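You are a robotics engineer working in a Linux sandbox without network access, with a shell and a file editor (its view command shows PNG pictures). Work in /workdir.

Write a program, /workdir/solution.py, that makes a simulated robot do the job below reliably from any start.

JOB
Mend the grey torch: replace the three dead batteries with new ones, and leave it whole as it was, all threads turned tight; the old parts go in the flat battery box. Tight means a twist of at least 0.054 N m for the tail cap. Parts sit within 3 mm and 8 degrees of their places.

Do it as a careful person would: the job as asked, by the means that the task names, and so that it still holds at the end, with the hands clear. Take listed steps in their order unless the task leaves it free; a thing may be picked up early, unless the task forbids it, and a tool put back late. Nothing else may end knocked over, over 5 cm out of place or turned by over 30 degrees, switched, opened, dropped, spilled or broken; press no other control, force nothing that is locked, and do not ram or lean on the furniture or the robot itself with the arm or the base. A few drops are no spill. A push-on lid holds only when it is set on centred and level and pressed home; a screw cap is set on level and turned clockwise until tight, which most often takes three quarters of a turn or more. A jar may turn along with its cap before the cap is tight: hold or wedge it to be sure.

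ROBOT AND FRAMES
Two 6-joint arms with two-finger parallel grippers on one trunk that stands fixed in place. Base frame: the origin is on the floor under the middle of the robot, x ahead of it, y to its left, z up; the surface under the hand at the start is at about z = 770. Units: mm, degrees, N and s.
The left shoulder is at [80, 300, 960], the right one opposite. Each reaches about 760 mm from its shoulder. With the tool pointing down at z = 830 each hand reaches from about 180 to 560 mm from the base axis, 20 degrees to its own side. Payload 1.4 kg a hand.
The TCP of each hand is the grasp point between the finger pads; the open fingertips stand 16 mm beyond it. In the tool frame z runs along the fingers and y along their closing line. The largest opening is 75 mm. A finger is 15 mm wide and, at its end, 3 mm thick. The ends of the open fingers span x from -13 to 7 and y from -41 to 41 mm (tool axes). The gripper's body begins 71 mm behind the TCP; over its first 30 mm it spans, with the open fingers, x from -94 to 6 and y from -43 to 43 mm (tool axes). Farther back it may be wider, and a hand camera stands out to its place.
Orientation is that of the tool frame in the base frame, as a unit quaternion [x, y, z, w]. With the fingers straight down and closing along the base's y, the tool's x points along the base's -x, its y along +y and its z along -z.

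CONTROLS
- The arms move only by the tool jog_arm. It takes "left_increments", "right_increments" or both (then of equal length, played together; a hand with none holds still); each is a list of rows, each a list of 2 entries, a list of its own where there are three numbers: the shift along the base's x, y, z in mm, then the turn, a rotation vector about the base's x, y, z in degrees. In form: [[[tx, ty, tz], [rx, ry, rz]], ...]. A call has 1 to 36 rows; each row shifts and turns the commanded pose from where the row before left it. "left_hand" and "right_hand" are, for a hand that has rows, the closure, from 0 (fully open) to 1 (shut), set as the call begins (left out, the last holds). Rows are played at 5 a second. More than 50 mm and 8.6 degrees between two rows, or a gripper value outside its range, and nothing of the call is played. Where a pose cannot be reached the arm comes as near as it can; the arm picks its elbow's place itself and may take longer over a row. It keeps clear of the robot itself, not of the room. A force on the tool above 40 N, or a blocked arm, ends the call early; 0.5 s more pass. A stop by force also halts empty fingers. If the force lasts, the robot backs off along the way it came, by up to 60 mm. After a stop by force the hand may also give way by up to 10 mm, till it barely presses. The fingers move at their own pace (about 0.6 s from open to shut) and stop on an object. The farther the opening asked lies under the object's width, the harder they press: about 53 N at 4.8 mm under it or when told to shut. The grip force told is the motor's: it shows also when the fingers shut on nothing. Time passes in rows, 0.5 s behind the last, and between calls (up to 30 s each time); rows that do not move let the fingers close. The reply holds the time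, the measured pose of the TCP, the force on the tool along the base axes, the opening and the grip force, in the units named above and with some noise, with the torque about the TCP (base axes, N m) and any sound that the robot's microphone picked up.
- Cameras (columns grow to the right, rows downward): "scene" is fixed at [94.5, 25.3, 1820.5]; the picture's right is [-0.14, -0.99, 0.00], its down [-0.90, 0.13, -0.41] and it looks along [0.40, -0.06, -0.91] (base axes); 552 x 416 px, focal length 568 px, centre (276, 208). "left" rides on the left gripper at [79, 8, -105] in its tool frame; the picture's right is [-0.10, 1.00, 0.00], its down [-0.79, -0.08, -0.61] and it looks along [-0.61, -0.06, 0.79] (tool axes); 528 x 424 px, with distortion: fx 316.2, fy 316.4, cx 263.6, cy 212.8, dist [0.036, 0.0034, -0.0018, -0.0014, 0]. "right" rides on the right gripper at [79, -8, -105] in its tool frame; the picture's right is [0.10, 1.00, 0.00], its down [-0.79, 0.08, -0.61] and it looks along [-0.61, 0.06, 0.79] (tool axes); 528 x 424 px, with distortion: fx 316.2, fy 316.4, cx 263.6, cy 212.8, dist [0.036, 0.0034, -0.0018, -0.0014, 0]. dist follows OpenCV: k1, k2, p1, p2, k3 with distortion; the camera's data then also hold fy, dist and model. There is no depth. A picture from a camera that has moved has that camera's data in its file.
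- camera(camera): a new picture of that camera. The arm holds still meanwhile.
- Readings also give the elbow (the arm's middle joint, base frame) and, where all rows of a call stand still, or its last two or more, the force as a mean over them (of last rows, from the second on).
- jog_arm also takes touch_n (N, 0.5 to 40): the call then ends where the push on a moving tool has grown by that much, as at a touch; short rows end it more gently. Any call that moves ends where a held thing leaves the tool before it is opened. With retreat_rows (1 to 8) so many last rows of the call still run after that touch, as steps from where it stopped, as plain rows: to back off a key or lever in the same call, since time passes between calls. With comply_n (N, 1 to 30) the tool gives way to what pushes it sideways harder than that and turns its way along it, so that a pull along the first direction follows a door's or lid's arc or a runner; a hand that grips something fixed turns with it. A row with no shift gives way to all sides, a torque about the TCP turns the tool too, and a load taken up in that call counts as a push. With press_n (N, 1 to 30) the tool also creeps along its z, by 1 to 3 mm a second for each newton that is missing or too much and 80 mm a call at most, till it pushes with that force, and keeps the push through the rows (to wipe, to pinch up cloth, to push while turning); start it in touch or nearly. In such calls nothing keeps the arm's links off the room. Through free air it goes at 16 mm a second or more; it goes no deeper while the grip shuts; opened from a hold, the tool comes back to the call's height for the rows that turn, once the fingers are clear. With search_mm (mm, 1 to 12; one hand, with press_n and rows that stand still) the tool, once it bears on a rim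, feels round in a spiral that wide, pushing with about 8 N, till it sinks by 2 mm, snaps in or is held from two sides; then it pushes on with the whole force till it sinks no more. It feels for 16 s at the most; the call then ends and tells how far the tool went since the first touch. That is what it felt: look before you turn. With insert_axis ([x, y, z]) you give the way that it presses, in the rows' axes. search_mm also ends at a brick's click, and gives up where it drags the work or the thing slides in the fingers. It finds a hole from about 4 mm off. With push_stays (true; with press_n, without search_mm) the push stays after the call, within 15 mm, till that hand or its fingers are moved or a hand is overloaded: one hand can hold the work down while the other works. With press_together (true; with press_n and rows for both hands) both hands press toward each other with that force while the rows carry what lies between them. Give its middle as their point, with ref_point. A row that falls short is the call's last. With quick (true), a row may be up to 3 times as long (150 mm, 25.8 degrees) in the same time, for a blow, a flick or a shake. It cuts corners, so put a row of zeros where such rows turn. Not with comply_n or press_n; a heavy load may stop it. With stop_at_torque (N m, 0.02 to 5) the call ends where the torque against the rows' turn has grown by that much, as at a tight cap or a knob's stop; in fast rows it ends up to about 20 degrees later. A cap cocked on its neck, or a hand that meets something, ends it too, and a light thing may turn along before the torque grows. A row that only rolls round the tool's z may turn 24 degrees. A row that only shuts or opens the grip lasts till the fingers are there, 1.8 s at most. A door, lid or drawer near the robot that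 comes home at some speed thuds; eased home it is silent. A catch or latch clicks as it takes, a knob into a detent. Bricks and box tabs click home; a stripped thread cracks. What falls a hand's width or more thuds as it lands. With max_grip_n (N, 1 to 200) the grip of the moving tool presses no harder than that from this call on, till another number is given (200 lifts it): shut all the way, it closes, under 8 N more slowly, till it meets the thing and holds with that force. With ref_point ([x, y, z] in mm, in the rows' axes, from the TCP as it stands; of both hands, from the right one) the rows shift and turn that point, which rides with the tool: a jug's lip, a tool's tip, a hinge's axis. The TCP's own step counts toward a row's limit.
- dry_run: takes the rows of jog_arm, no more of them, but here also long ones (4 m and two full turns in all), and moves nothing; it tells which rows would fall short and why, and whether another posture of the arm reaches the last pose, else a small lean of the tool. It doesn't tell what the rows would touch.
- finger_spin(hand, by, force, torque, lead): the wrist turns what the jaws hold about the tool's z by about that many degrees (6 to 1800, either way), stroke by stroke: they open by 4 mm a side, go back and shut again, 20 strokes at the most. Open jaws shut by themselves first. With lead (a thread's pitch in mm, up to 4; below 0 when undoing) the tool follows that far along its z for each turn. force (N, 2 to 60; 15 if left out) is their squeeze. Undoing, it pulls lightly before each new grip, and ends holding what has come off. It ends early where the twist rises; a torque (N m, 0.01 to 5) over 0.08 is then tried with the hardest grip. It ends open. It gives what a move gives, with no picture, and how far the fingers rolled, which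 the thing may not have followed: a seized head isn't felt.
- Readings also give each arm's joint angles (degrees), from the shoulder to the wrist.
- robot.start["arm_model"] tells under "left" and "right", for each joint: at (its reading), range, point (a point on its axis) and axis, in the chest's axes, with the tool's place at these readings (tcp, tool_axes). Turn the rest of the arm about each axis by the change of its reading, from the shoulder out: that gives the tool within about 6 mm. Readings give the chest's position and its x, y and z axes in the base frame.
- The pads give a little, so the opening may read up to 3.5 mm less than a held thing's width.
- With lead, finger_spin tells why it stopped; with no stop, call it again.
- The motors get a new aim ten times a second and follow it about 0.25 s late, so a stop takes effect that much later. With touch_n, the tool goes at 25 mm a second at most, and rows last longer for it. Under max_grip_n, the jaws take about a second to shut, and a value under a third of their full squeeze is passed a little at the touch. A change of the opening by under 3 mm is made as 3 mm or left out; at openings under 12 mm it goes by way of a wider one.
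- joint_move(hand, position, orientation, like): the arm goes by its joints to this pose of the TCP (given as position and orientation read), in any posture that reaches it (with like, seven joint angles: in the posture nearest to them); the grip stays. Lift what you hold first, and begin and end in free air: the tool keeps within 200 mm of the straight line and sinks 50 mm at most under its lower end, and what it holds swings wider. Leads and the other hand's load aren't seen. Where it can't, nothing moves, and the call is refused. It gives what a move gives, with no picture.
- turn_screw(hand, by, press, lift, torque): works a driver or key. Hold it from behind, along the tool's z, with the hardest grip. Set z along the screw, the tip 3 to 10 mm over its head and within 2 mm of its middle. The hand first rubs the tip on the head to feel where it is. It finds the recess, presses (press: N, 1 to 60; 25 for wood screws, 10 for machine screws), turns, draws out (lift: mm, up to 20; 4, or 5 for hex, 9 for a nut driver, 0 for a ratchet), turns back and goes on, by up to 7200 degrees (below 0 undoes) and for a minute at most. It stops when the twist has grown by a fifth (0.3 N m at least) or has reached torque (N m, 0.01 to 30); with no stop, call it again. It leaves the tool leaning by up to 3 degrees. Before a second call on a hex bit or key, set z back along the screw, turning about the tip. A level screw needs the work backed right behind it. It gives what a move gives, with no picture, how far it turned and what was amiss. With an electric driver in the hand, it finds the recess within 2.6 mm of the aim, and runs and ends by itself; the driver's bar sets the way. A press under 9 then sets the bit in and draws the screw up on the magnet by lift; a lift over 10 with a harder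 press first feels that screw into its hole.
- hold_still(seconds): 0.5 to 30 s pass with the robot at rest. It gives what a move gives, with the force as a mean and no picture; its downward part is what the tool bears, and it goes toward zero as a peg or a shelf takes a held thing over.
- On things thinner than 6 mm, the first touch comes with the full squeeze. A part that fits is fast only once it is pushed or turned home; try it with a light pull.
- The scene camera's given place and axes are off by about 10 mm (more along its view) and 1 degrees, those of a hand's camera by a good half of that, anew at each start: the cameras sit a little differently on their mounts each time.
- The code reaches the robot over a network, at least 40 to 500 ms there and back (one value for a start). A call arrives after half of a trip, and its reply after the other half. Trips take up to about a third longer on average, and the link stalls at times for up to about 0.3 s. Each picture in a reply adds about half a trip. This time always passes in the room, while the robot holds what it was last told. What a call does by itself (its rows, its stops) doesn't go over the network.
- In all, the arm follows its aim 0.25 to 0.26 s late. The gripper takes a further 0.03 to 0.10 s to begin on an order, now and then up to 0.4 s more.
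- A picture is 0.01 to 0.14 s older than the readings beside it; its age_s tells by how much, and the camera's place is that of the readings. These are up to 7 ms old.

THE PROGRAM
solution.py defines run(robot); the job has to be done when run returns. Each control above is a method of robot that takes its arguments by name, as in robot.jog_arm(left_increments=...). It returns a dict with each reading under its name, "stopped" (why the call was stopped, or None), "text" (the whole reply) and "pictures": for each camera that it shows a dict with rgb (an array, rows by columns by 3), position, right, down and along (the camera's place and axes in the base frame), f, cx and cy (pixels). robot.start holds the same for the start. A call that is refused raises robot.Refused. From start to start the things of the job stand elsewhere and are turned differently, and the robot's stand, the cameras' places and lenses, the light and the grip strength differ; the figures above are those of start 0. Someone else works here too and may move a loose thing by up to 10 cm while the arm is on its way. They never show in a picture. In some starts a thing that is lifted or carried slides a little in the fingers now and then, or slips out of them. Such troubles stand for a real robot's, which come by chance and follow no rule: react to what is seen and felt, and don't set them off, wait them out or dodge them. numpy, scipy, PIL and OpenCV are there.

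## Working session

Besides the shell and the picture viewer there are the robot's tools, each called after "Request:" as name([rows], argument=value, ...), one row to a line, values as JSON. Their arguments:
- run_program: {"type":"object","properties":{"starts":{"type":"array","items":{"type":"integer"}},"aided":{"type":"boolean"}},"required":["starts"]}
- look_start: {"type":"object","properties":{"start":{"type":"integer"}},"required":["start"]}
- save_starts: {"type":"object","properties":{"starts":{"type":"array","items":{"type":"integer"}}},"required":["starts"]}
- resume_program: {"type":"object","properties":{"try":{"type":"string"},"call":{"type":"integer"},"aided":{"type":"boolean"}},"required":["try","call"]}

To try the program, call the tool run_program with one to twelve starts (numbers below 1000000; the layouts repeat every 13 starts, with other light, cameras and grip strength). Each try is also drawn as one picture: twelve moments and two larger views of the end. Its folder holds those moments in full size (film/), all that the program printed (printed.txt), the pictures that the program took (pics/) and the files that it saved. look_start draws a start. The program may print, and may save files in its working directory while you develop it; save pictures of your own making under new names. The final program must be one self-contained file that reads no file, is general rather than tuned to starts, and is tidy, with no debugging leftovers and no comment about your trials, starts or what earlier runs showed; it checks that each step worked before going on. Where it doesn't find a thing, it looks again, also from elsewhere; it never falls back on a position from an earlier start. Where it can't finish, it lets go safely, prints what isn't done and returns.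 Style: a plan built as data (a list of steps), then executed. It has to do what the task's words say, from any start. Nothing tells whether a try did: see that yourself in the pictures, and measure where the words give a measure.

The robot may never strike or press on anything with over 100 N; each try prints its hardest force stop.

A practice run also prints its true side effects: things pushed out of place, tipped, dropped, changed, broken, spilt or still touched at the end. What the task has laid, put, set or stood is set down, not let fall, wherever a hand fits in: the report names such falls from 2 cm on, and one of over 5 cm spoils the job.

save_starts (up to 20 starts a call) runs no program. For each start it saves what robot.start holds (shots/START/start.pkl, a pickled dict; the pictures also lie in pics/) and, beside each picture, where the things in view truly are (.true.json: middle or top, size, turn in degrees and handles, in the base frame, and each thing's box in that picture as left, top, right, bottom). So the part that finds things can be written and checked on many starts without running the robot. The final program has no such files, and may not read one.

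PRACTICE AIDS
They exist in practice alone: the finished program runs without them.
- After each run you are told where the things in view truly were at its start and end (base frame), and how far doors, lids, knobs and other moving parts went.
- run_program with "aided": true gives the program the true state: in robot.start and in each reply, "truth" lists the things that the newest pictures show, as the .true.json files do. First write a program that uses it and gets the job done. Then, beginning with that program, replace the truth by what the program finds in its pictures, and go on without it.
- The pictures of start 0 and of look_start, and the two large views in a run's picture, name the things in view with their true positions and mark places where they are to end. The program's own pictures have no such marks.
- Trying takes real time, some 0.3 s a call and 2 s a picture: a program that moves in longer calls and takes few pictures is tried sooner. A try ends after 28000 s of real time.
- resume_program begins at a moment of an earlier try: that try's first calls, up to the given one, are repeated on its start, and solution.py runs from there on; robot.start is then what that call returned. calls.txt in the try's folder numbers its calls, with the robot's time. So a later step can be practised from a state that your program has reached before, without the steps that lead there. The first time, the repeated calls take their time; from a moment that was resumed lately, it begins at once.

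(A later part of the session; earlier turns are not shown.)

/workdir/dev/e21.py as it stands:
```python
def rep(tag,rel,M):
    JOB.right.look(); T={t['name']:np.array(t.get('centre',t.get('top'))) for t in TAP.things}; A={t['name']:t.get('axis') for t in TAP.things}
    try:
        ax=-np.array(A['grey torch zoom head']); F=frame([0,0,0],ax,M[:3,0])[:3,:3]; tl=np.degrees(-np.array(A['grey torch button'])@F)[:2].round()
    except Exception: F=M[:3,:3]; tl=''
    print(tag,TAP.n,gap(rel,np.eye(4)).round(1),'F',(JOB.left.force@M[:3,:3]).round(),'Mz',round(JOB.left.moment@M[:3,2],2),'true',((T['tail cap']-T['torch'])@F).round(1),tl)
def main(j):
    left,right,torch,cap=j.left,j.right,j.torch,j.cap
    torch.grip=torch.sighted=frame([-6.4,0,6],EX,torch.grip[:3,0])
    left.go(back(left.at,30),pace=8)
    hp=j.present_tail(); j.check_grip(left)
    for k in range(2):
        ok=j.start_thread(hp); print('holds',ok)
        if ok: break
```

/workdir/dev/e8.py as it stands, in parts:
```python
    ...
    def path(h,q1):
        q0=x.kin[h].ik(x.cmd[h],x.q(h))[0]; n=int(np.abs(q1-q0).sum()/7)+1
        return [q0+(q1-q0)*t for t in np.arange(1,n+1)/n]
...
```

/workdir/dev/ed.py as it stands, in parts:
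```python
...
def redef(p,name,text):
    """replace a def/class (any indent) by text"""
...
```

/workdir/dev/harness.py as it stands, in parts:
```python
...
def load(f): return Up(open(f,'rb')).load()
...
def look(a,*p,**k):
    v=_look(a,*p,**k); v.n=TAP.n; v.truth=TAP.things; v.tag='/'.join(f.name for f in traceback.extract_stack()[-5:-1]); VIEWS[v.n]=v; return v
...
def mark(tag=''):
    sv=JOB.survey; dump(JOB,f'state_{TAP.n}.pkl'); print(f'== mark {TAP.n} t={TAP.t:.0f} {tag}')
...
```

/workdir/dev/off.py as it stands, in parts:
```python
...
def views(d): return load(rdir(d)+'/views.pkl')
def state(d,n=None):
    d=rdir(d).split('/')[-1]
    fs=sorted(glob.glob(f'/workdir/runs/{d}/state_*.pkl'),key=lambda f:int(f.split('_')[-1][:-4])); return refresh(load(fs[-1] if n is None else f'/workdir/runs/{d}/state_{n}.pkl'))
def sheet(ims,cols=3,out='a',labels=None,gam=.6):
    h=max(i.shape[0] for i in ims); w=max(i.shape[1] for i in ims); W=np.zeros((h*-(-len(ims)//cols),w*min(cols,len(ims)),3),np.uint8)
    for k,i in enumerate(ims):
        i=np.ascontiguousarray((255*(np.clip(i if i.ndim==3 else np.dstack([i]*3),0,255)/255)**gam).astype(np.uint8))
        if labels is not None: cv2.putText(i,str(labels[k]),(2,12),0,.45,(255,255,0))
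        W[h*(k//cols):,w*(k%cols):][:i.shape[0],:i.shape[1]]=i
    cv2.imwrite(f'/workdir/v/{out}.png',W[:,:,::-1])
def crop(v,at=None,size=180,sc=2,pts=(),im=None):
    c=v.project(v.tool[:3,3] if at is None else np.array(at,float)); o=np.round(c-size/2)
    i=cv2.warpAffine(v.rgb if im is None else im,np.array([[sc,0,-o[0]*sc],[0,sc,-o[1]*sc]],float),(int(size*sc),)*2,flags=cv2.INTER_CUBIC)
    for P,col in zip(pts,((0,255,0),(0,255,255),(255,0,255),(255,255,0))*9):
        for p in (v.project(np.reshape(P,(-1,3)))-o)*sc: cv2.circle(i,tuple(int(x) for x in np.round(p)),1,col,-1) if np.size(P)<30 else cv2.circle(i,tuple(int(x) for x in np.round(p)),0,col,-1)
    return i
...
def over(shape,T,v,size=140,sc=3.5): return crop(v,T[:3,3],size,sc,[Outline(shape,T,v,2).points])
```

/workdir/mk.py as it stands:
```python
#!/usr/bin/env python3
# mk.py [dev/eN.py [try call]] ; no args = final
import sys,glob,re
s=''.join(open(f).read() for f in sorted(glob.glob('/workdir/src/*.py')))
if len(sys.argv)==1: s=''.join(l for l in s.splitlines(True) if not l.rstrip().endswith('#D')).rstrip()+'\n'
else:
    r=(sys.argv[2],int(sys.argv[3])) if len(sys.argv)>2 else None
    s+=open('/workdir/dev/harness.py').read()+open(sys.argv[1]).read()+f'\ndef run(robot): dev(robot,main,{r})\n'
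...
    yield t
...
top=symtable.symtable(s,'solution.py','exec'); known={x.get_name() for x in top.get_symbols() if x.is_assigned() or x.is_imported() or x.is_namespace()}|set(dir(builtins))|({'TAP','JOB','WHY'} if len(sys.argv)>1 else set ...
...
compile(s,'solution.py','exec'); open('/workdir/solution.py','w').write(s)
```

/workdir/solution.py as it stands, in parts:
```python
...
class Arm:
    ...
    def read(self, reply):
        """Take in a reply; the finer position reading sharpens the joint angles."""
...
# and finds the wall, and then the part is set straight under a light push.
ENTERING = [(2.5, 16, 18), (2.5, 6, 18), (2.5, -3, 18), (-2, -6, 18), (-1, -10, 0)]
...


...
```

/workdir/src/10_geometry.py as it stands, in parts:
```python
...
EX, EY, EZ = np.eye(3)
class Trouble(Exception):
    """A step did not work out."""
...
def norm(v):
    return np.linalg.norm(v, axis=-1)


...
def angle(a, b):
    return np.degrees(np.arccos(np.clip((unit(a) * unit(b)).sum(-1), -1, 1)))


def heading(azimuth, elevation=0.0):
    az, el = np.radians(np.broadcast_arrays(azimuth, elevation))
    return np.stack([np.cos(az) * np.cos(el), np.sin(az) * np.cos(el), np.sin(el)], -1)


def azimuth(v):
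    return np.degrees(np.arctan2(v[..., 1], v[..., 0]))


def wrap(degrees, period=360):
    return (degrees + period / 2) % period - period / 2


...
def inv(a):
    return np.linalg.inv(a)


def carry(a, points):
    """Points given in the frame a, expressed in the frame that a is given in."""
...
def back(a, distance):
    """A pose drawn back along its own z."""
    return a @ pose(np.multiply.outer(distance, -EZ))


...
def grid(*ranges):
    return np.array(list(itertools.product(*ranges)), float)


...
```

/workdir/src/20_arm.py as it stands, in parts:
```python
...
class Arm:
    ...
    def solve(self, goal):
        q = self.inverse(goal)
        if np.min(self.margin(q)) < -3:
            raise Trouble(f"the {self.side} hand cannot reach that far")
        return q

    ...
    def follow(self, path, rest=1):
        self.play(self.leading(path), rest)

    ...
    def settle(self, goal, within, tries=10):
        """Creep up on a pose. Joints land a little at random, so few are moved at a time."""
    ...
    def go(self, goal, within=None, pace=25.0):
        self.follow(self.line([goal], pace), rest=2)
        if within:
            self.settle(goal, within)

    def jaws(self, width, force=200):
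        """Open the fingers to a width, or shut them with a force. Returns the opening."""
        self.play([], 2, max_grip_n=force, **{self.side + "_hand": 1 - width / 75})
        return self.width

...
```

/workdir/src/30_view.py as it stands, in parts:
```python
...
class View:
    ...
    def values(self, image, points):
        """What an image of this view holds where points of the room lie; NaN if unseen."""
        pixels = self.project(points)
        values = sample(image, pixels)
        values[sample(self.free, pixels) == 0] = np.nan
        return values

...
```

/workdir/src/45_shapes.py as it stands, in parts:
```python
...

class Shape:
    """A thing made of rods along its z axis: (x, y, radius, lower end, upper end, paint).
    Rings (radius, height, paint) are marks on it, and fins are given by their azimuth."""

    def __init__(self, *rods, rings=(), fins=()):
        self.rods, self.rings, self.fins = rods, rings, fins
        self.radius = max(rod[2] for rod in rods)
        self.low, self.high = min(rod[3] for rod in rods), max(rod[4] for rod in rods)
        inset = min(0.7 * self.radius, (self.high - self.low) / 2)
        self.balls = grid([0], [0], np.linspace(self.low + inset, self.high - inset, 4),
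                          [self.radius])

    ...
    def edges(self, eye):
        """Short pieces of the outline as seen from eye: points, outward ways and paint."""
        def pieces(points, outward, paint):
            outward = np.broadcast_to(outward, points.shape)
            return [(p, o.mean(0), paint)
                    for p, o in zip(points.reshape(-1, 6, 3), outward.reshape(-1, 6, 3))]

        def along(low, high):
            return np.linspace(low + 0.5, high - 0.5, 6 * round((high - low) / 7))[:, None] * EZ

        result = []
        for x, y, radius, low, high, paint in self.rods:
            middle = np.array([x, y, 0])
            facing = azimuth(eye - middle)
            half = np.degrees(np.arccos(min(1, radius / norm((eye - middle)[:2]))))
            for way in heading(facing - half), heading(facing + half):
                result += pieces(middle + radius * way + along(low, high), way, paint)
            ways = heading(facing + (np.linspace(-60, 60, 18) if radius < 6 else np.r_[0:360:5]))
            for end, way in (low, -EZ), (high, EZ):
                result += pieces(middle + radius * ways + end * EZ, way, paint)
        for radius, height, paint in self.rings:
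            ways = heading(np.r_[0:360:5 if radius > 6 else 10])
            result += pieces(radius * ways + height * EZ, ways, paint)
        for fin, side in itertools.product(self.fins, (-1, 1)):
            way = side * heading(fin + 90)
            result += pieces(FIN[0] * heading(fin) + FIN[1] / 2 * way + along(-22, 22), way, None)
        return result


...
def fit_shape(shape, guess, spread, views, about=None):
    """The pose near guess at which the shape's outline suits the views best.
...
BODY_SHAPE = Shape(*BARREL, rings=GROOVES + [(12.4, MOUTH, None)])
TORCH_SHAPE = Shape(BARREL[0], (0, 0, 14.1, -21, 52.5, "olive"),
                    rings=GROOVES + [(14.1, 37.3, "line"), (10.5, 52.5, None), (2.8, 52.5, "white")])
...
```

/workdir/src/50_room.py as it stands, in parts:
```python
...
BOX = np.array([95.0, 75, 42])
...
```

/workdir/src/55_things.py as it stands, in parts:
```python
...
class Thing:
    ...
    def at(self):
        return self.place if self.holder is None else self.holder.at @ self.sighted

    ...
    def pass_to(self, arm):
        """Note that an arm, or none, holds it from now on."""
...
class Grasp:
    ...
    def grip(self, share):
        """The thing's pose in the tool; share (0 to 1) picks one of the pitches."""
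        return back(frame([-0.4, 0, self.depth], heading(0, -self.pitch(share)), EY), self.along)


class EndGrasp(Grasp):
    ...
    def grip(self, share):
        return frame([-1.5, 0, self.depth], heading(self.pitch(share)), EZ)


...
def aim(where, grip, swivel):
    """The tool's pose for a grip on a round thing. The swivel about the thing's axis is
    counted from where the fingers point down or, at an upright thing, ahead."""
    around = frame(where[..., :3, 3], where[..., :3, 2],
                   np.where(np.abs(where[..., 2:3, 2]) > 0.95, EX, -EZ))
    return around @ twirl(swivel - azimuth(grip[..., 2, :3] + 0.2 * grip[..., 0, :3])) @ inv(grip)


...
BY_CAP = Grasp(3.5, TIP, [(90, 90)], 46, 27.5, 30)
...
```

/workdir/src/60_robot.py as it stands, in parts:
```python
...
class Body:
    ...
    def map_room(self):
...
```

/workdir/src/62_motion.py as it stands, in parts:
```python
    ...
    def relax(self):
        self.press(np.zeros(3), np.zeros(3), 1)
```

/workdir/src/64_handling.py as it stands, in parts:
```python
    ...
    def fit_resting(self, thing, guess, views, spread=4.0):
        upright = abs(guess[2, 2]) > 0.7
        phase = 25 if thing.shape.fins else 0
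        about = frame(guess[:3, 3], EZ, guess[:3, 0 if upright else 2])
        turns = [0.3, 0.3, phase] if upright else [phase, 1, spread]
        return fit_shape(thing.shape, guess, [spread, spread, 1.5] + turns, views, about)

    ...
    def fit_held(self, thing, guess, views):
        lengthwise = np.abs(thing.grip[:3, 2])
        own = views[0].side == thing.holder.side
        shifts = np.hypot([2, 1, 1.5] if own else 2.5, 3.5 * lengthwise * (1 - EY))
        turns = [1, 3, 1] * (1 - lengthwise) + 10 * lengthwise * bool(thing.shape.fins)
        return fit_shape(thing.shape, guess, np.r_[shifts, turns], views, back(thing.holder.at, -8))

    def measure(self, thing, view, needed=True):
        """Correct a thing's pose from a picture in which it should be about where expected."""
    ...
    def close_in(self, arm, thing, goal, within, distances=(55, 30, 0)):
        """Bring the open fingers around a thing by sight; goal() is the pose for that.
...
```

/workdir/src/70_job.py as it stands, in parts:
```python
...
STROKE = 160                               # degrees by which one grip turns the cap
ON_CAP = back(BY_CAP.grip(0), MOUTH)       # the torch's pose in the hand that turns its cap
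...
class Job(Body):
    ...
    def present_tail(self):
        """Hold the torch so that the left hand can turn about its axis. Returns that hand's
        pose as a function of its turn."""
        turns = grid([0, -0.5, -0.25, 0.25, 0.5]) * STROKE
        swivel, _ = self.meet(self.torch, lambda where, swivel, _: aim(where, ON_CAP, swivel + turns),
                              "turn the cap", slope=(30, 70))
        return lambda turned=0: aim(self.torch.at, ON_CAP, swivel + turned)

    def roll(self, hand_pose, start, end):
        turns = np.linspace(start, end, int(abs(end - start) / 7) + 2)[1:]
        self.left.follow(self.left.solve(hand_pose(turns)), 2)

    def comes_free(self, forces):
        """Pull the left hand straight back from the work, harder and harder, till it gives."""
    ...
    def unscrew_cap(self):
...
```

```bash
cd /workdir && python3 - <<'E'
import sys; sys.path.insert(0,'/workdir/dev'); from ed import *
sub('70','''(-1, -10, 0)]
''','''(-1, -10, 0)]
# The same for the cap: the push toward the wall and into the mouth, the slide and the tilt.
CAPPING = [(0, 5, 0, 16), (0, 11, 0, 16), (3, 5, 2, 16), (5, 5, 2, 16), (6, 5, 2, 16),
           (3, 6, 0, 10), (3, 6, 0, 5), (2, 6, 0, 0), (0, 6, 0, 0)]
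''')
s=open('/workdir/mk.py').read()
s=s.replace("compile(s,'solution.py','exec');","""import symtable,builtins
def walk(t):
    yield t
    for c in t.get_children(): yield from walk(c)
top=symtable.symtable(s,'solution.py','exec'); known={x.get_name() for x in top.get_symbols() if x.is_assigned() or x.is_imported() or x.is_namespace()}|set(dir(builtins))|({'TAP','JOB','WHY'} if len(sys.argv)>1 else set())
bad={x.get_name() for t in walk(top) for x in t.get_symbols() if x.is_global() and x.is_referenced()}-known
if bad: print('UNDEFINED',bad)
compile(s,'solution.py','exec');""")
open('/workdir/mk.py','w').write(s)
E
./mk.py dev/e21.py 035_start3 295
```

```text
(no output)
```

Request:
resume_program(try="035_start3", call=295, aided=true)

```text
start 3: the program ran to its end; ended at 674 s after 62 calls; force stops 0; side effects: torch is still touched; torch/cap is still touched; picture: runs/041_start3/film.png
truly, at the start (base frame, mm): torch middle [316.0, 228.0, 822.0], turned -39.0 degrees; new white battery middle [387.0, 355.0, 798.0], turned 149.0 degrees; new white battery middle [386.0, 310.0, 798.0], turned 149.0 degrees; new white battery middle [386.0, 265.0, 798.0], turned 149.0 degrees; tail cap middle [316.0, 228.0, 867.0], turned -39.0 degrees; flat battery box top [556.0, -125.0, 773.0], turned -77.0 degrees; lower case middle [415.0, -305.0, 796.0], turned -90.0 degrees; battery stand middle [404.0, 310.0, 781.0], turned -91.0 degrees; grey torch button middle [316.0, 228.0, 875.0], slid to -0.0 (shut 0.0, open 2.0); assembly board middle [355.0, -305.0, 779.0], turned -90.0 degrees; upper case middle [305.0, -305.0, 792.0], turned -90.0 degrees; grey torch zoom head middle [316.0, 228.0, 786.0], slid to 0.0 (shut 0.0, open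 14.0); dynamo middle [415.0, -170.0, 791.0], turned -90.0 degrees; lamp board middle [415.0, -440.0, 794.0], turned -90.0 degrees; test battery box middle [542.0, -280.0, 791.0], turned -95.0 degrees; untested alkaline battery middle [542.0, -306.0, 779.0], turned 17.0 degrees
truly, at the end (base frame, mm): battery carrier middle [401.0, 84.0, 857.0], turned 54.0 degrees; torch middle [408.0, 78.0, 852.0], turned 59.0 degrees; new white battery middle [387.0, 355.0, 798.0], turned 149.0 degrees; new white battery middle [386.0, 310.0, 798.0], turned 149.0 degrees; new white battery middle [386.0, 265.0, 798.0], turned 149.0 degrees; tail cap middle [378.0, 102.0, 878.0], turned 91.0 degrees; dead battery middle [406.0, 89.0, 856.0], turned -39.0 degrees; dead battery middle [395.0, 84.0, 854.0], turned 141.0 degrees; grey torch button middle [373.0, 106.0, 882.0], slid to -0.0 (shut 0.0, open 2.0); grey torch zoom head middle [431.0, 59.0, 831.0], slid to 0.2 (shut 0.0, open 14.0); storage cell middle [405.0, -53.0, 789.0], turned -90.0 degrees; storage cell middle [325.0, -53.0, 789.0], turned -90.0 degrees; small gear middle [415.0, -105.0, 788.0], turned -90.0 degrees; torch leaflet middle [589.0, 196.0, 903.0], turned -92.0 degrees; drive gear middle [310.0, -105.0, 792.0], turned -90.0 degrees; battery stand middle [404.0, 310.0, 781.0], turned -91.0 degrees
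truly, parts that move: grey torch button slides from 0 (shut) to 2 (open) mm: -0 at the start, -0 to -0 on the way, -0 at the end; grey torch zoom head slides from 0 (shut) to 14 (open) mm: 0 at the start, 0 to 0.2 on the way, 0.2 at the end; grey torch carrier third contact spring slides from 0 (shut) to 3 (open) mm: 1.1 at the start, 1.1 to 1.1 on the way, 1.1 at the end
```

```bash
cd /workdir; ./lg | cut -c1-200 | tail -n +11
```

```text
 both [ 3.1 -0.3 14.2] [ 6.1 3.7 16.8] [ 4.6 -1.5 14.9] [ 1.4 1.4 18.3]
cap 0 5 16 322 [ 9.1 -2.8 0.4 -0.1 15.8 -0.2] F [0. 2. 5.] Mz -0.03 true [-0.4 -3. 54.5] [16. -1.]
cap 0 11 16 325 [ 9.1 -3.2 -6.7 -0.1 15.9 -0. ] F [-3. -4. 8.] Mz -0.07 true [-0.9 -2.3 49.2] [16. 0.]
cap 3 5 16 328 [13.8 -3. -5.4 -0.2 15.7 -0.2] F [-4. 1. 4.] Mz -0.08 true [ 0.7 -2.1 49.9] [17. -1.]
cap 5 5 16 331 [16.4 -1.5 -5.7 0.2 16. 0.1] F [-7. -2. 1.] Mz -0.07 true [ 2.6 -1.1 49.4] [17. -1.]
cap 6 5 16 334 [17.3 -1.1 -5.7 -0.1 16. 0.2] F [-9. -3. 3.] Mz -0.05 true [ 3. -0.4 48.2] [17. -0.]
cap 3 6 10 337 [17.4 -1.8 -5.4 0.3 9.9 -0.5] F [-0. 1. 8.] Mz 0.05 true [ 1.1 -0.7 47.6] [11. -1.]
cap 3 6 5 340 [17.6 -2. -5.3 -0.1 5.1 -0.3] F [-1. 1. 8.] Mz 0.08 true [ 0.8 -0.4 47.6] [ 6. -0.]
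cap 2 6 0 343 [16.3 -1.5 -5.6 0.1 0.7 0.1] F [ 2. -3. 9.] Mz 0.03 true [-0.9 0.8 46.8] [0. 0.]
cap 0 6 0 346 [13.2 -1.4 -5.5 0.2 0.8 0. ] F [ 4. -1. 9.] Mz 0.07 true [ 0.2 -0.1 47.5] [-0. 0.]
turn 348 [ 0.6 0.5 -2.7 0.7 -0.2 -15.4] F [-2. -3. 4.] Mz 0.04 true [ 0.2 -0.1 47.5] [-0. -0.]
turn 350 [ 2.2 1. -2.6 1.4 -0.4 -54.8] F [-0. -2. 3.] Mz 0.04 true [-0.1 0.2 47.5] [-0. 0.]
turn 352 [ 4.4 0.4 -2.7 1.7 -0.6 -94.6] F [-1. 3. 2.] Mz 0.1 true [-0.7 -0.6 46.9] [-0. 0.]
turn 354 [ 5.4 -1.2 -2.9 2.5 -0.6 -134.4] F [0. 2. 6.] Mz 0.07 true [ 0.2 -0.2 46.4] [-0. -0.]
 pull 355 0 1.1 28.0
 pull 356 5 4.6 28.0
holds True
== mark 357 t=674 end
```

```bash
cd /workdir
cat > dev/e22.py <<'E'
def main(j):
    left,right,torch,cap=j.left,j.right,j.torch,j.cap
    hp=lambda t=0: aim(torch.at,ON_CAP,29.88+t)
    def yaw():
        T={t['name']:t for t in TAP.things}; return wrap(T['tail cap']['yaw']-T['torch']['yaw']),round(float(norm(np.subtract(T['tail cap']['centre'],T['torch']['centre']))),1),T['torch']['yaw']
    def rep(tag): print(tag,TAP.n,'Mz L',round(left.moment@left.at[:3,2],2),'R',round(right.moment@left.at[:3,2],2),'F',(left.force@left.at[:3,:3]).round(),'lag',(left.command-left.q-left.bias).round(1),'w',left.width,'rel',carry(inv(left.at)@torch.at,41*EZ).round(1))
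    j.relax(); cap.pass_to(None); j.things.remove(cap); torch.shape=TORCH_SHAPE; torch.spills=False
    last=None
    for k in range(7):
        left.jaws(BY_CAP.opening); j.roll(hp,-STROKE/2,STROKE/2); j.measure(torch,left.look()); y=yaw(); print('yaw',y)
        mark('stroke')
        stuck=last is not None and abs(wrap(y[0]-last))<100; last=y[0]
        left.settle(hp(STROKE/2),1); print('w',left.jaws(0,9)); rep('grip')
        for a in (80,40,0,-40):
            j.roll(hp,a,a-40); rep('roll')
        if stuck: break
    right.look(); print('yaw',yaw())
E
./mk.py dev/e22.py 041_start3 357
```

```text
UNDEFINED {'rep'}
```

Request:
resume_program(try="041_start3", call=357, aided=true)

```text
start 3: the program ran to its end; ended at 783 s after 53 calls; force stops 0; side effects: torch is still touched; torch/cap is still touched; picture: runs/042_start3/film.png
truly, at the start (base frame, mm): torch middle [316.0, 228.0, 822.0], turned -39.0 degrees; new white battery middle [387.0, 355.0, 798.0], turned 149.0 degrees; new white battery middle [386.0, 310.0, 798.0], turned 149.0 degrees; new white battery middle [386.0, 265.0, 798.0], turned 149.0 degrees; tail cap middle [316.0, 228.0, 867.0], turned -39.0 degrees; flat battery box top [556.0, -125.0, 773.0], turned -77.0 degrees; lower case middle [415.0, -305.0, 796.0], turned -90.0 degrees; battery stand middle [404.0, 310.0, 781.0], turned -91.0 degrees; grey torch button middle [316.0, 228.0, 875.0], slid to -0.0 (shut 0.0, open 2.0); assembly board middle [355.0, -305.0, 779.0], turned -90.0 degrees; upper case middle [305.0, -305.0, 792.0], turned -90.0 degrees; grey torch zoom head middle [316.0, 228.0, 786.0], slid to 0.0 (shut 0.0, open 14.0); dynamo middle [415.0, -170.0, 791.0], turned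 -90.0 degrees; lamp board middle [415.0, -440.0, 794.0], turned -90.0 degrees; test battery box middle [542.0, -280.0, 791.0], turned -95.0 degrees; untested alkaline battery middle [542.0, -306.0, 779.0], turned 17.0 degrees
truly, at the end (base frame, mm): torch middle [402.0, 77.0, 853.0], turned 60.0 degrees; new white battery middle [387.0, 355.0, 798.0], turned 149.0 degrees; new white battery middle [386.0, 310.0, 798.0], turned 149.0 degrees; new white battery middle [386.0, 265.0, 798.0], turned 149.0 degrees; tail cap middle [373.0, 99.0, 880.0], turned -104.0 degrees; grey torch button middle [369.0, 103.0, 884.0], slid to -0.0 (shut 0.0, open 2.0); grey torch zoom head middle [424.0, 59.0, 831.0], slid to 0.2 (shut 0.0, open 14.0); storage cell middle [405.0, -53.0, 789.0], turned -90.0 degrees; battery stand middle [404.0, 310.0, 781.0], turned -91.0 degrees; drive gear middle [310.0, -105.0, 792.0], turned -90.0 degrees; torch leaflet middle [589.0, 196.0, 903.0], turned -92.0 degrees; dynamo middle [415.0, -170.0, 791.0], turned -90.0 degrees; flat battery box middle [556.0, -125.0, 791.0], turned -77.0 degrees; middle gear middle [310.0, -170.0, 786.0], turned -90.0 degrees; untested alkaline battery middle [539.0, -267.0, 779.0], turned 157.0 degrees; lower case middle [415.0, -305.0, 796.0], turned -90.0 degrees
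truly, parts that move: grey torch button slides from 0 (shut) to 2 (open) mm: -0 at the start, -0 to -0 on the way, -0 at the end; grey torch zoom head slides from 0 (shut) to 14 (open) mm: 0 at the start, 0 to 0.2 on the way, 0.2 at the end; grey torch carrier third contact spring slides from 0 (shut) to 3 (open) mm: 1.1 at the start, 1.1 to 1.1 on the way, 1.1 at the end
ay
    raise Trouble(reply["stopped"] or f"the {self.side} hand fell short")
<run_path>.Trouble: stopped in row 8 (left hand): the held thing left the tool; the commanded pose is now the measured one
```

```bash
cd /workdir; ./lg | cut -c1-200
```

```text
 measure 361 l torch [-5.8 -3.2 4.1 -0.9 -0.6 -0.4] 0.55
yaw (32.0, 46.4, 59.0)
== mark 361 t=683 stroke
w 28.6
grip 365 Mz L 0.02 R 0.02 F [ 1. 0. -1.] lag [ 0.1 -0. -0. 1.1 -0.6 0.1] w 28.6 rel [-0.8 0.5 16.6]
roll 366 Mz L -0.05 R 0.05 F [0. 3. 2.] lag [ 0.4 -0.7 -1. 1.3 0.8 -0.9] w 28.6 rel [-1. -1.5 16.7]
roll 367 Mz L -0.07 R 0.02 F [3. 2. 2.] lag [ 0.8 -0.9 -1.1 1.2 1. -0.7] w 28.6 rel [-2.5 -2.7 16.5]
roll 368 Mz L -0.11 R 0.08 F [-2. 2. 4.] lag [ 0.7 -0.8 0.4 -0.2 0.5 -0.6] w 28.6 rel [-4.7 -2.6 16.7]
roll 369 Mz L -0.1 R -0.0 F [-1. 2. -2.] lag [ 0.8 1. 0.1 -1.3 0.4 -0.7] w 28.6 rel [-7.2 0.5 18.2]
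 measure 372 l torch [-1. 1.2 -0.7 -0.4 -0.1 -0.3] 0.56
yaw (-119.0, 46.4, 60.0)
== mark 372 t=707 stroke
w 28.8
grip 379 Mz L -0.03 R 0.03 F [ 1. -1. -3.] lag [ 0.2 0.1 -0. -0.1 -0.2 0.4] w 28.8 rel [-1.2 -0.1 15.9]
roll 380 Mz L -0.06 R 0.05 F [-1. 3. 3.] lag [ 0.5 -1. -0.9 1.4 1.2 -0.8] w 28.8 rel [-1.1 -1.6 16.3]
roll 381 Mz L -0.05 R 0.02 F [2. 2. 4.] lag [ 0.7 -0.9 -1.2 1.6 0.9 -0.8] w 28.8 rel [-2.4 -2.2 16.7]
roll 382 Mz L -0.09 R 0.02 F [-1. 2. 4.] lag [ 0.7 -0.9 0.7 -0.2 0.4 -0.8] w 28.8 rel [-3.5 -1.8 16.1]
roll 383 Mz L -0.06 R 0.03 F [-0. 2. -3.] lag [ 0.5 0.6 0.3 -0.8 -0.1 -0.8] w 28.8 rel [-4.9 -0. 16.7]
 measure 386 l torch [-0.8 -0.1 -0.7 0.2 0.1 0.2] 0.54
yaw (98.0, 45.9, 60.0)
== mark 386 t=734 stroke
w 28.2
grip 392 Mz L 0.05 R -0.0 F [ 1. 0. -2.] lag [ 0.4 -0.1 0. 0.1 0.7 0.6] w 28.2 rel [ 0.8 0.8 16.6]
roll 393 Mz L -0.05 R 0.02 F [-1. 3. 2.] lag [ 0.6 -0.8 -0.9 1.4 0.8 -0.7] w 28.2 rel [ 0.5 -1.2 16.2]
roll 394 Mz L -0.06 R 0.04 F [2. 3. 3.] lag [ 0.8 -0.9 -1.2 2. 0.8 -0.8] w 28.2 rel [-0.5 -2.4 16.1]
roll 395 Mz L -0.1 R 0.02 F [-3. 3. 4.] lag [ 0.3 -0.7 0.5 -0. -0.1 -0.6] w 28.2 rel [-2.6 -2.3 16.7]
roll 396 Mz L -0.07 R 0.03 F [-1. 2. -2.] lag [ 0.8 0.7 0.5 -1.2 0.5 -0.9] w 28.2 rel [-4.1 -1. 16.5]
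 measure 399 l torch [ 0.7 0.2 -1.1 1.1 0.8 0.4] 0.55
yaw (-52.0, 45.3, 60.0)
== mark 399 t=761 stroke
w 28.4
grip 406 Mz L 0.04 R -0.03 F [-0. -3. -1.] lag [ 0.2 -0. 0. 0. 0.6 0.6] w 28.4 rel [-0.7 0.3 16.4]
roll 407 Mz L -0.12 R -0.03 F [1. 4. 2.] lag [ 0.4 -0.9 -0.8 1. 0.7 -0.8] w 28.4 rel [-1.1 -1.1 16. ]
roll 408 Mz L -0.15 R 0.09 F [2. 2. 3.] lag [ 0.5 -0.7 -1.3 1.6 0.5 -1.2] w 28.4 rel [-2.1 -2.1 15.9]
roll 409 Mz L -0.17 R 0.08 F [-3. 2. 5.] lag [ 0.6 -0.9 0.4 -0.8 -0.2 -0.8] w 28.4 rel [-10.8 -2.2 15.9]
 ! 410 jog_arm stopped in row 8 (left hand): the held thing left the tool; the commanded pose is now the measured one ['stopped in row 8 (left hand): the held thing left the tool; the commanded pose i
Traceback (most recent call last):
 File "solution.py", line 1983, in dev
 try: main(JOB)
 ~~~~^^^^^
 File "solution.py", line 2001, in main
 j.roll(hp,a,a-40); rep('roll')
 ~~~~~~^^^^^^^^^^^
 File "solution.py", line 1645, in roll
 self.left.follow(self.left.solve(hand_pose(turns)), 2)
 ~~~~~~~~~~~~~~~~^^^^^^^^^^^^^^^^^^^^^^^^^^^^^^^^^^^^^^
 File "solution.py", line 348, in follow
 self.play(self.leading(path), rest)
 ~~~~~~~~~^^^^^^^^^^^^^^^^^^^^^^^^^^
 File "solution.py", line 325, in play
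 raise Trouble(reply["stopped"] or f"the {self.side} hand fell short")
<run_path>.Trouble: stopped in row 8 (left hand): the held thing left the tool; the commanded pose is now the measured one

== mark 410 t=782 end
```

```bash
cd /workdir
cat > dev/e23.py <<'E'
def main(j):
    left,right,torch,cap=j.left,j.right,j.torch,j.cap
    hp=lambda t=0: aim(torch.at,ON_CAP,29.88+t)
    def yaw():
        T={t['name']:t for t in TAP.things}; return wrap(T['tail cap']['yaw']-T['torch']['yaw']),round(float(norm(np.subtract(T['tail cap']['centre'],T['torch']['centre']))),1),T['torch']['yaw']
    def rep(tag,y=''): print(tag,TAP.n,'Mz L',round(left.moment@left.at[:3,2],2),'R',round(right.moment@left.at[:3,2],2),'F',(left.force@left.at[:3,:3]).round(),'lag',(left.command-left.q-left.bias).round(1),'w',left.width,'rel',carry(inv(left.at)@torch.at,41*EZ).round(1),y)
    for k in range(2):
        left.settle(hp(STROKE/2),1); print('w',left.jaws(0,35)); rep('grip')
        for a in range(80,-80,-10):
            j.roll(hp,a,a-10)
            if a%20: right.look(); rep('roll',yaw())
            else: rep('roll')
            if abs(carry(inv(left.at)@torch.at,41*EZ)[0])>8: return
        left.jaws(BY_CAP.opening); j.roll(hp,-STROKE/2,STROKE/2); j.measure(torch,left.look())
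E
./mk.py dev/e23.py 042_start3 399
```

```text
UNDEFINED {'rep'}
```

Request:
resume_program(try="042_start3", call=399, aided=true)

```text
start 3: the program ran to its end; ended at 794 s after 25 calls; force stops 0; side effects: torch is still touched; torch/cap is still touched; picture: runs/043_start3/film.png
truly, at the start (base frame, mm): torch middle [316.0, 228.0, 822.0], turned -39.0 degrees; new white battery middle [387.0, 355.0, 798.0], turned 149.0 degrees; new white battery middle [386.0, 310.0, 798.0], turned 149.0 degrees; new white battery middle [386.0, 265.0, 798.0], turned 149.0 degrees; tail cap middle [316.0, 228.0, 867.0], turned -39.0 degrees; flat battery box top [556.0, -125.0, 773.0], turned -77.0 degrees; lower case middle [415.0, -305.0, 796.0], turned -90.0 degrees; battery stand middle [404.0, 310.0, 781.0], turned -91.0 degrees; grey torch button middle [316.0, 228.0, 875.0], slid to -0.0 (shut 0.0, open 2.0); assembly board middle [355.0, -305.0, 779.0], turned -90.0 degrees; upper case middle [305.0, -305.0, 792.0], turned -90.0 degrees; grey torch zoom head middle [316.0, 228.0, 786.0], slid to 0.0 (shut 0.0, open 14.0); dynamo middle [415.0, -170.0, 791.0], turned -90.0 degrees; lamp board middle [415.0, -440.0, 794.0], turned -90.0 degrees; test battery box middle [542.0, -280.0, 791.0], turned -95.0 degrees; untested alkaline battery middle [542.0, -306.0, 779.0], turned 17.0 degrees
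truly, at the end (base frame, mm): torch middle [403.0, 85.0, 858.0], turned 61.0 degrees; new white battery middle [387.0, 355.0, 798.0], turned 149.0 degrees; new white battery middle [386.0, 310.0, 798.0], turned 149.0 degrees; new white battery middle [386.0, 265.0, 798.0], turned 149.0 degrees; tail cap middle [374.0, 106.0, 885.0], turned -105.0 degrees; grey torch button middle [369.0, 110.0, 890.0], slid to -0.0 (shut 0.0, open 2.0); grey torch zoom head middle [426.0, 68.0, 836.0], slid to 0.2 (shut 0.0, open 14.0); storage cell middle [405.0, -53.0, 789.0], turned -90.0 degrees; storage cell middle [325.0, -53.0, 789.0], turned -90.0 degrees; small gear middle [415.0, -105.0, 788.0], turned -90.0 degrees; torch leaflet middle [589.0, 196.0, 903.0], turned -92.0 degrees; battery stand middle [404.0, 310.0, 781.0], turned -91.0 degrees; drive gear middle [310.0, -105.0, 792.0], turned -90.0 degrees; dynamo middle [415.0, -170.0, 791.0], turned -90.0 degrees; flat battery box middle [556.0, -125.0, 791.0], turned -77.0 degrees; middle gear middle [310.0, -170.0, 786.0], turned -90.0 degrees
truly, parts that move: grey torch button slides from 0 (shut) to 2 (open) mm: -0 at the start, -0 to -0 on the way, -0 at the end; grey torch zoom head slides from 0 (shut) to 14 (open) mm: 0 at the start, 0 to 0.2 on the way, 0.2 at the end
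```

```bash
cd /workdir; ./lg | cut -c1-200
```

```text
w 27.8
grip 405 Mz L -0.05 R -0.01 F [-1. -0. 1.] lag [ 0. -0. 0. 0.1 -0.6 0. ] w 27.8 rel [-0.8 0.4 17.3] 
roll 406 Mz L -0.07 R 0.02 F [-0. 4. 2.] lag [ 0.3 -0.5 -0.8 1.3 0.7 -0.4] w 27.8 rel [-0.7 0.9 16.2] 
roll 408 Mz L -0.05 R 0.02 F [-0. 3. 2.] lag [ 0.4 -0.7 -1. 1.7 1. -0.7] w 27.8 rel [-0.3 0.3 16.1] (-81.0, 44.7, 60.0)
roll 409 Mz L -0.08 R 0.0 F [1. 3. 2.] lag [ 0.5 -0.6 -1. 1.5 0.9 -0.5] w 27.8 rel [-0.3 -0.1 16.1] 
roll 411 Mz L -0.09 R 0.02 F [-0. 4. 4.] lag [ 0.5 -0.8 -1.1 1.7 1. -0.5] w 27.8 rel [-0.6 -0.6 16.1] (-114.0, 44.7, 60.0)
roll 412 Mz L -0.05 R 0.01 F [0. 4. 3.] lag [ 0.6 -0.9 -1.1 1.6 1.1 -0.6] w 27.8 rel [-0.7 -0.9 16.2] 
roll 414 Mz L -0.06 R 0.03 F [1. 4. 4.] lag [ 0.7 -0.9 -1. 1.3 1.1 -0.5] w 27.8 rel [-0.6 -1.4 16.2] (-142.0, 45.2, 60.0)
roll 415 Mz L -0.15 R 0.05 F [1. 3. 3.] lag [ 0.6 -1. -1. 1.4 1. -0.9] w 27.8 rel [-1.2 -1.6 16.1] 
roll 417 Mz L -0.18 R 0.1 F [2. 2. 3.] lag [ 0.6 -0.9 -1.2 1.4 0.8 -1.2] w 27.8 rel [-1.5 -2.1 16. ] (-160.0, 45.3, 60.0)
roll 418 Mz L -0.43 R 0.33 F [1. 2. 4.] lag [ 0.9 -0.9 -0.9 1. 0.6 -2.6] w 27.8 rel [-1.9 -2. 16.5] 
roll 420 Mz L -0.5 R 0.36 F [1. 1. 5.] lag [ 0.8 -1.1 -0.4 -0.5 0.2 -2.9] w 28.0 rel [-3.6 -2.1 16.2] (-165.0, 44.2, 60.0)
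roll 421 Mz L -0.52 R 0.37 F [-1. 2. 4.] lag [ 0.9 -1.1 0.1 -1.4 0.1 -3.3] w 28.4 rel [-4.8 -2.7 15.6] 
roll 423 Mz L -0.35 R 0.31 F [-1. 2. 5.] lag [ 1. -1.1 0.2 -1. 0.3 -2. ] w 28.0 rel [-8. -3.2 15.3] (-165.0, 44.7, 60.0)
roll 424 Mz L -0.39 R 0.38 F [-2. 3. 5.] lag [ 1.2 -0.9 0.3 -1.4 0.1 -2.4] w 27.6 rel [-10.2 -2.6 16.2] 
== mark 424 t=794 end
```

```bash
cd /workdir
python3 - <<'E'
import sys; sys.path.insert(0,'/workdir/dev'); from ed import *
redef('70','roll','''    def strokes(self, way):
        """Take grip after grip on the cap, and yield the path of a stroke for each.
        way is 1 to undo it and -1 to do it up."""
        left, hand_pose = self.left, self.present_tail()
        turns = way * np.linspace(-STROKE / 2, STROKE / 2, 25)
        left.jaws(BY_CAP.opening)
        self.close_in(left, self.torch, lambda: hand_pose(turns[0]), 0.8, (55, 20))
        for _ in range(14):
            self.grip(left, self.cap, BY_CAP)
            yield left.solve(hand_pose(turns[1:]))
            left.jaws(BY_CAP.opening)
            left.follow(left.solve(hand_pose(turns[-2::-1])), 2)
            self.measure(self.torch, left.look())
            left.settle(hand_pose(turns[0]), 1)
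        raise Trouble("the tail cap turns without end")
''')
redef('70','unscrew_cap','''    def unscrew_cap(self):
        left = self.left
        for path in self.strokes(1):
            left.follow(path, 2)
            if self.comes_free((5, 9)):
                break
        self.torch.shape, self.torch.spills = BODY_SHAPE, True
        self.cap.place = left.at @ BY_CAP.grip(0)
        self.cap.pass_to(left)
        self.things.append(self.cap)
        left.go(back(left.at, 30), pace=8)
''')
E
cat dev/ed.py; python3 - <<'E'
import json,glob
for s in range(13):
    T={}
    for f in glob.glob(f'/workdir/shots/{s}/pics/*.true.json'):
        d=json.load(open(f)); d=d if isinstance(d,list) else d.get('things',d)
        for t in d: T[(t['name'],tuple(t.get('centre',t.get('top'))))]=t
    B=[t for t in T.values() if t['name']=='flat battery box']
    if not B: print(s,'none'); continue
    b=B[0]; c=b.get('centre',b.get('top'))
    print(s,[(t.get('centre'),t.get('top'),t.get('size'),t.get('yaw')) for t in B])
    for t in T.values():
        p=t.get('centre',t.get('top'))
        if t['name']!='flat battery box' and ((p[0]-c[0])**2+(p[1]-c[1])**2)**.5<125: print('     ',t['name'],[round(p[0]-c[0]),round(p[1]-c[1]),p[2]],t.get('size'),t.get('yaw'),t.get('tilt'))
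E
```

```text
def sub(p,*pairs):
    import glob
    p=glob.glob('/workdir/src/'+p+'*')[0] if '/' not in p else p
    s=open(p).read()
    for a,b in zip(pairs[::2],pairs[1::2]):
        assert s.count(a)==1,(p,a,s.count(a)); s=s.replace(a,b)
    open(p,'w').write(s)
def redef(p,name,text):
    """replace a def/class (any indent) by text"""
    import glob,re
    p=glob.glob('/workdir/src/'+p+'*')[0]; L=open(p).read().split('\n')
    i=[k for k,l in enumerate(L) if re.match(r' *(def|class) '+name+r'\b',l)]; assert len(i)==1,(name,i); i=i[0]
    ind=len(L[i])-len(L[i].lstrip()); j=i+1
    while j<len(L) and (not L[j].strip() or len(L[j])-len(L[j].lstrip())>ind): j+=1
    while not L[j-1].strip(): j-=1
    L[i:j+(0 if text else 1)]=text.strip('\n').split('\n') if text else []; open(p,'w').write('\n'.join(L))
0 [(None, [659.0, -355.0, 773.0], [86.0, 66.0], -75.0)]
1 none
2 [([498.0, -178.0, 791.0], None, [95.0, 75.0, 42.0], -59.0)]
      untested alkaline battery [2, -117, 779.0] [44.0, 10.0, 10.0] -3.0 0
3 [(None, [556.0, -125.0, 773.0], [86.0, 66.0], -77.0)]
4 [([533.0, -304.0, 791.0], None, [95.0, 75.0, 42.0], -76.0)]
      dynamo [-118, -16, 791.0] [24.0, 24.0, 24.0] -90.0 0
      flat alkaline battery [0, 0, 800.0] [44.0, 10.0, 10.0] -126.0 1
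      flat alkaline battery [0, 0, 789.0] [44.0, 10.0, 10.0] 77.0 1
      flat zinc carbon battery [0, 0, 779.0] [44.0, 10.0, 10.0] -106.0 0
5 [(None, [597.0, -340.0, 773.0], [86.0, 66.0], -89.0), ([597.0, -340.0, 791.0], None, [95.0, 75.0, 42.0], -89.0)]
      flat alkaline battery [1, 0, 800.0] [44.0, 10.0, 10.0] -139.0 1
      flat alkaline battery [1, 0, 789.0] [44.0, 10.0, 10.0] 64.0 1
      flat zinc carbon battery [0, 0, 779.0] [44.0, 10.0, 10.0] -119.0 0
6 none
7 none
8 [(None, [521.0, -308.0, 773.0], [86.0, 66.0], -81.0), ([521.0, -308.0, 791.0], None, [95.0, 75.0, 42.0], -81.0)]
      flat alkaline battery [1, 0, 800.0] [44.0, 10.0, 10.0] -131.0 1
      flat alkaline battery [1, 0, 789.0] [44.0, 10.0, 10.0] 72.0 1
      flat zinc carbon battery [0, 0, 779.0] [44.0, 10.0, 10.0] -111.0 0
      untested alkaline battery [-21, -87, 779.0] [44.0, 10.0, 10.0] -3.0 0
9 [([509.0, -355.0, 791.0], None, [95.0, 75.0, 42.0], -89.0)]
      flat alkaline battery [1, 0, 800.0] [44.0, 10.0, 10.0] -139.0 1
      flat alkaline battery [1, 0, 789.0] [44.0, 10.0, 10.0] 64.0 1
      flat zinc carbon battery [1, 0, 779.0] [44.0, 10.0, 10.0] -120.0 0
      untested alkaline battery [-9, -90, 779.0] [44.0, 10.0, 10.0] -3.0 0
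10 none
11 none
12 [(None, [514.0, -301.0, 773.0], [86.0, 66.0], -74.0), ([514.0, -301.0, 791.0], None, [95.0, 75.0, 42.0], -74.0)]
      flat alkaline battery [1, -1, 800.0] [44.0, 10.0, 10.0] -124.0 1
      flat alkaline battery [0, 0, 789.0] [44.0, 10.0, 10.0] 79.0 1
      flat zinc carbon battery [0, 0, 779.0] [44.0, 10.0, 10.0] -105.0 0
      untested alkaline battery [-25, -116, 779.0] [44.0, 10.0, 10.0] 157.0 0
```

```bash
cd /workdir && cat > dev/t29.py <<'E'
exec(open('/workdir/dev/off.py').read())
ims=[];L=[]
for r in ['028_start3','014_start2','014_start4','014_start9','014_start0','034_start3']:
    V=views(r); best=[]
    for n,v in V.items():
        c=[t for t in v.truth if t['name'].startswith('flat ') and 'box' not in t['name']]
        if c: best.append((n,v,c))
    if not best: continue
    for n,v,c in (best[0],best[-1]):
        print(r,n,v.side,[(t['centre'],t['yaw']) for t in c])
    best.sort(key=lambda b:angle(np.array(b[2][0]['centre'])-b[1].camera[:3,3],-EZ))
    for n,v,c in best[:2]:
        p=np.array(c[0]['centre']); ims.append(crop(v,p,160,2.2)); L.append(f'{r} {n} {norm(p-v.camera[:3,3]):.0f}')
sheet(ims,4,labels=L)
E
python3 dev/t29.py
```

```text
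028_start3 74 right [([556.0, -125.0, 800.0], -127.0)]
028_start3 205 left [([556.0, -125.0, 800.0], -127.0), ([556.0, -125.0, 789.0], 76.0), ([556.0, -125.0, 779.0], -108.0)]
014_start2 9 left [([498.0, -178.0, 800.0], -109.0), ([498.0, -178.0, 789.0], 93.0)]
014_start2 127 right [([498.0, -178.0, 800.0], -109.0)]
014_start4 4 left [([533.0, -304.0, 800.0], -126.0), ([533.0, -304.0, 789.0], 77.0), ([533.0, -304.0, 779.0], -106.0)]
014_start4 109 right [([533.0, -304.0, 800.0], -126.0)]
014_start9 4 left [([510.0, -355.0, 800.0], -139.0), ([510.0, -355.0, 789.0], 64.0), ([510.0, -355.0, 779.0], -120.0)]
014_start9 133 right [([510.0, -355.0, 800.0], -139.0)]
014_start0 47 right [([659.0, -355.0, 800.0], -125.0)]
014_start0 47 right [([659.0, -355.0, 800.0], -125.0)]
034_start3 237 left [([556.0, -125.0, 800.0], -127.0)]
034_start3 268 left [([556.0, -125.0, 800.0], -127.0)]
```

View /workdir/v/a.png

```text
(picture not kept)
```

```bash
cd /workdir
python3 - <<'E'
import sys; sys.path.insert(0,'/workdir/dev'); from ed import *
sub('45','''class Shape:
    """A thing made''','''def pieces(points, outward, paint):
    """An edge cut into pieces of six points, each with its outward way and paint."""
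    outward = np.broadcast_to(outward, points.shape)
    return [(p, o.mean(0), paint) for p, o in zip(points.reshape(-1, 6, 3), outward.reshape(-1, 6, 3))]


class Block:
    """The shape of a box, with its origin in the middle of its top."""
    play = 5

    def __init__(self, size, paint):
        self.size, self.paint = size, paint

    def holds(self, points):
        return (np.abs(points + self.size * EZ / 2) < self.size / 2 - 0.1).all(-1)

    def edges(self, _):
        result = []
        for side, height in grid(range(0, 360, 90), [0, -self.size[2]]):
            ways = heading(side) + np.linspace(-0.8, 0.8, 48)[:, None] * heading(side + 90)
            result += pieces(ways * self.size / 2 + height * EZ, heading(side), self.paint)
        return result


class Shape:
    """A thing made''',
'''        def pieces(points, outward, paint):
            outward = np.broadcast_to(outward, points.shape)
            return [(p, o.mean(0), paint)
                    for p, o in zip(points.reshape(-1, 6, 3), outward.reshape(-1, 6, 3))]

''','',
'''        self.radius = max(rod[2] for rod in rods)
''','''        self.play = 25 if fins else 0      # degrees about its axis that a fit has to try
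        self.radius = max(rod[2] for rod in rods)
''')
sub('64','''        upright = abs(guess[2, 2]) > 0.7
        phase = 25 if thing.shape.fins else 0
''','''        upright, play = abs(guess[2, 2]) > 0.7, thing.shape.play
''','[0.3, 0.3, phase] if upright else [phase, 1, spread]','[0.3, 0.3, play] if upright else [play, 1, spread]',
'10 * lengthwise * bool(thing.shape.fins)','0.4 * thing.shape.play * lengthwise')
E
cat > dev/t30.py <<'E'
exec(open('/workdir/dev/off.py').read())
B=Block(BOX,'red'); ims=[]
for s in [0,1,2,3,4,5,6,7,9,10,11]:
    j=state(f'014_start{s}',72); import io,contextlib
    with contextlib.redirect_stdout(io.StringIO()): j.map_room()
    V=views(f'014_start{s}'); t=[t for v in V.values() for t in v.truth if t['name']=='flat battery box' and 'centre' in t][0]
    g=j.room.box
    if g is None: print(s,'none'); continue
    vs=[v for v in j.survey if np.isfinite(v.values(v.tone,g[None,:3,3])).all()]
    w,st=fit_shape(B,g,[8,8,1.5,.3,.3,5],vs)
    e=lambda w:(w[:3,3]-t['centre']-[0,0,21]).round(1).tolist()+[round(float(wrap(azimuth(w[:3,0])-t['yaw'],180)),1)]
    print(s,t['centre'],len(vs),e(g),e(w),round(float(st),2))
    v=min(vs,key=lambda v:norm(v.camera[:3,3]-g[:3,3])); w1,s1=fit_shape(B,g,[8,8,1.5,.3,.3,5],[v]); print('      one',e(w1),round(float(s1),2)); ims.append(over(B,w1,v,170,2))
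sheet(ims,4)
E
python3 dev/t30.py 2>&1 | tail -30
```

```text
Traceback (most recent call last):
  File "/workdir/dev/t30.py", line 6, in <module>
    V=views(f'014_start{s}'); t=[t for v in V.values() for t in v.truth if t['name']=='flat battery box' and 'centre' in t][0]
                                ~~~~~~~~~~~~~~~~~~~~~~~~~~~~~~~~~~~~~~~~~~~~~~~~~~~~~~~~~~~~~~~~~~~~~~~~~~~~~~~~~~~~~~~~~~~^^^
IndexError: list index out of range
```

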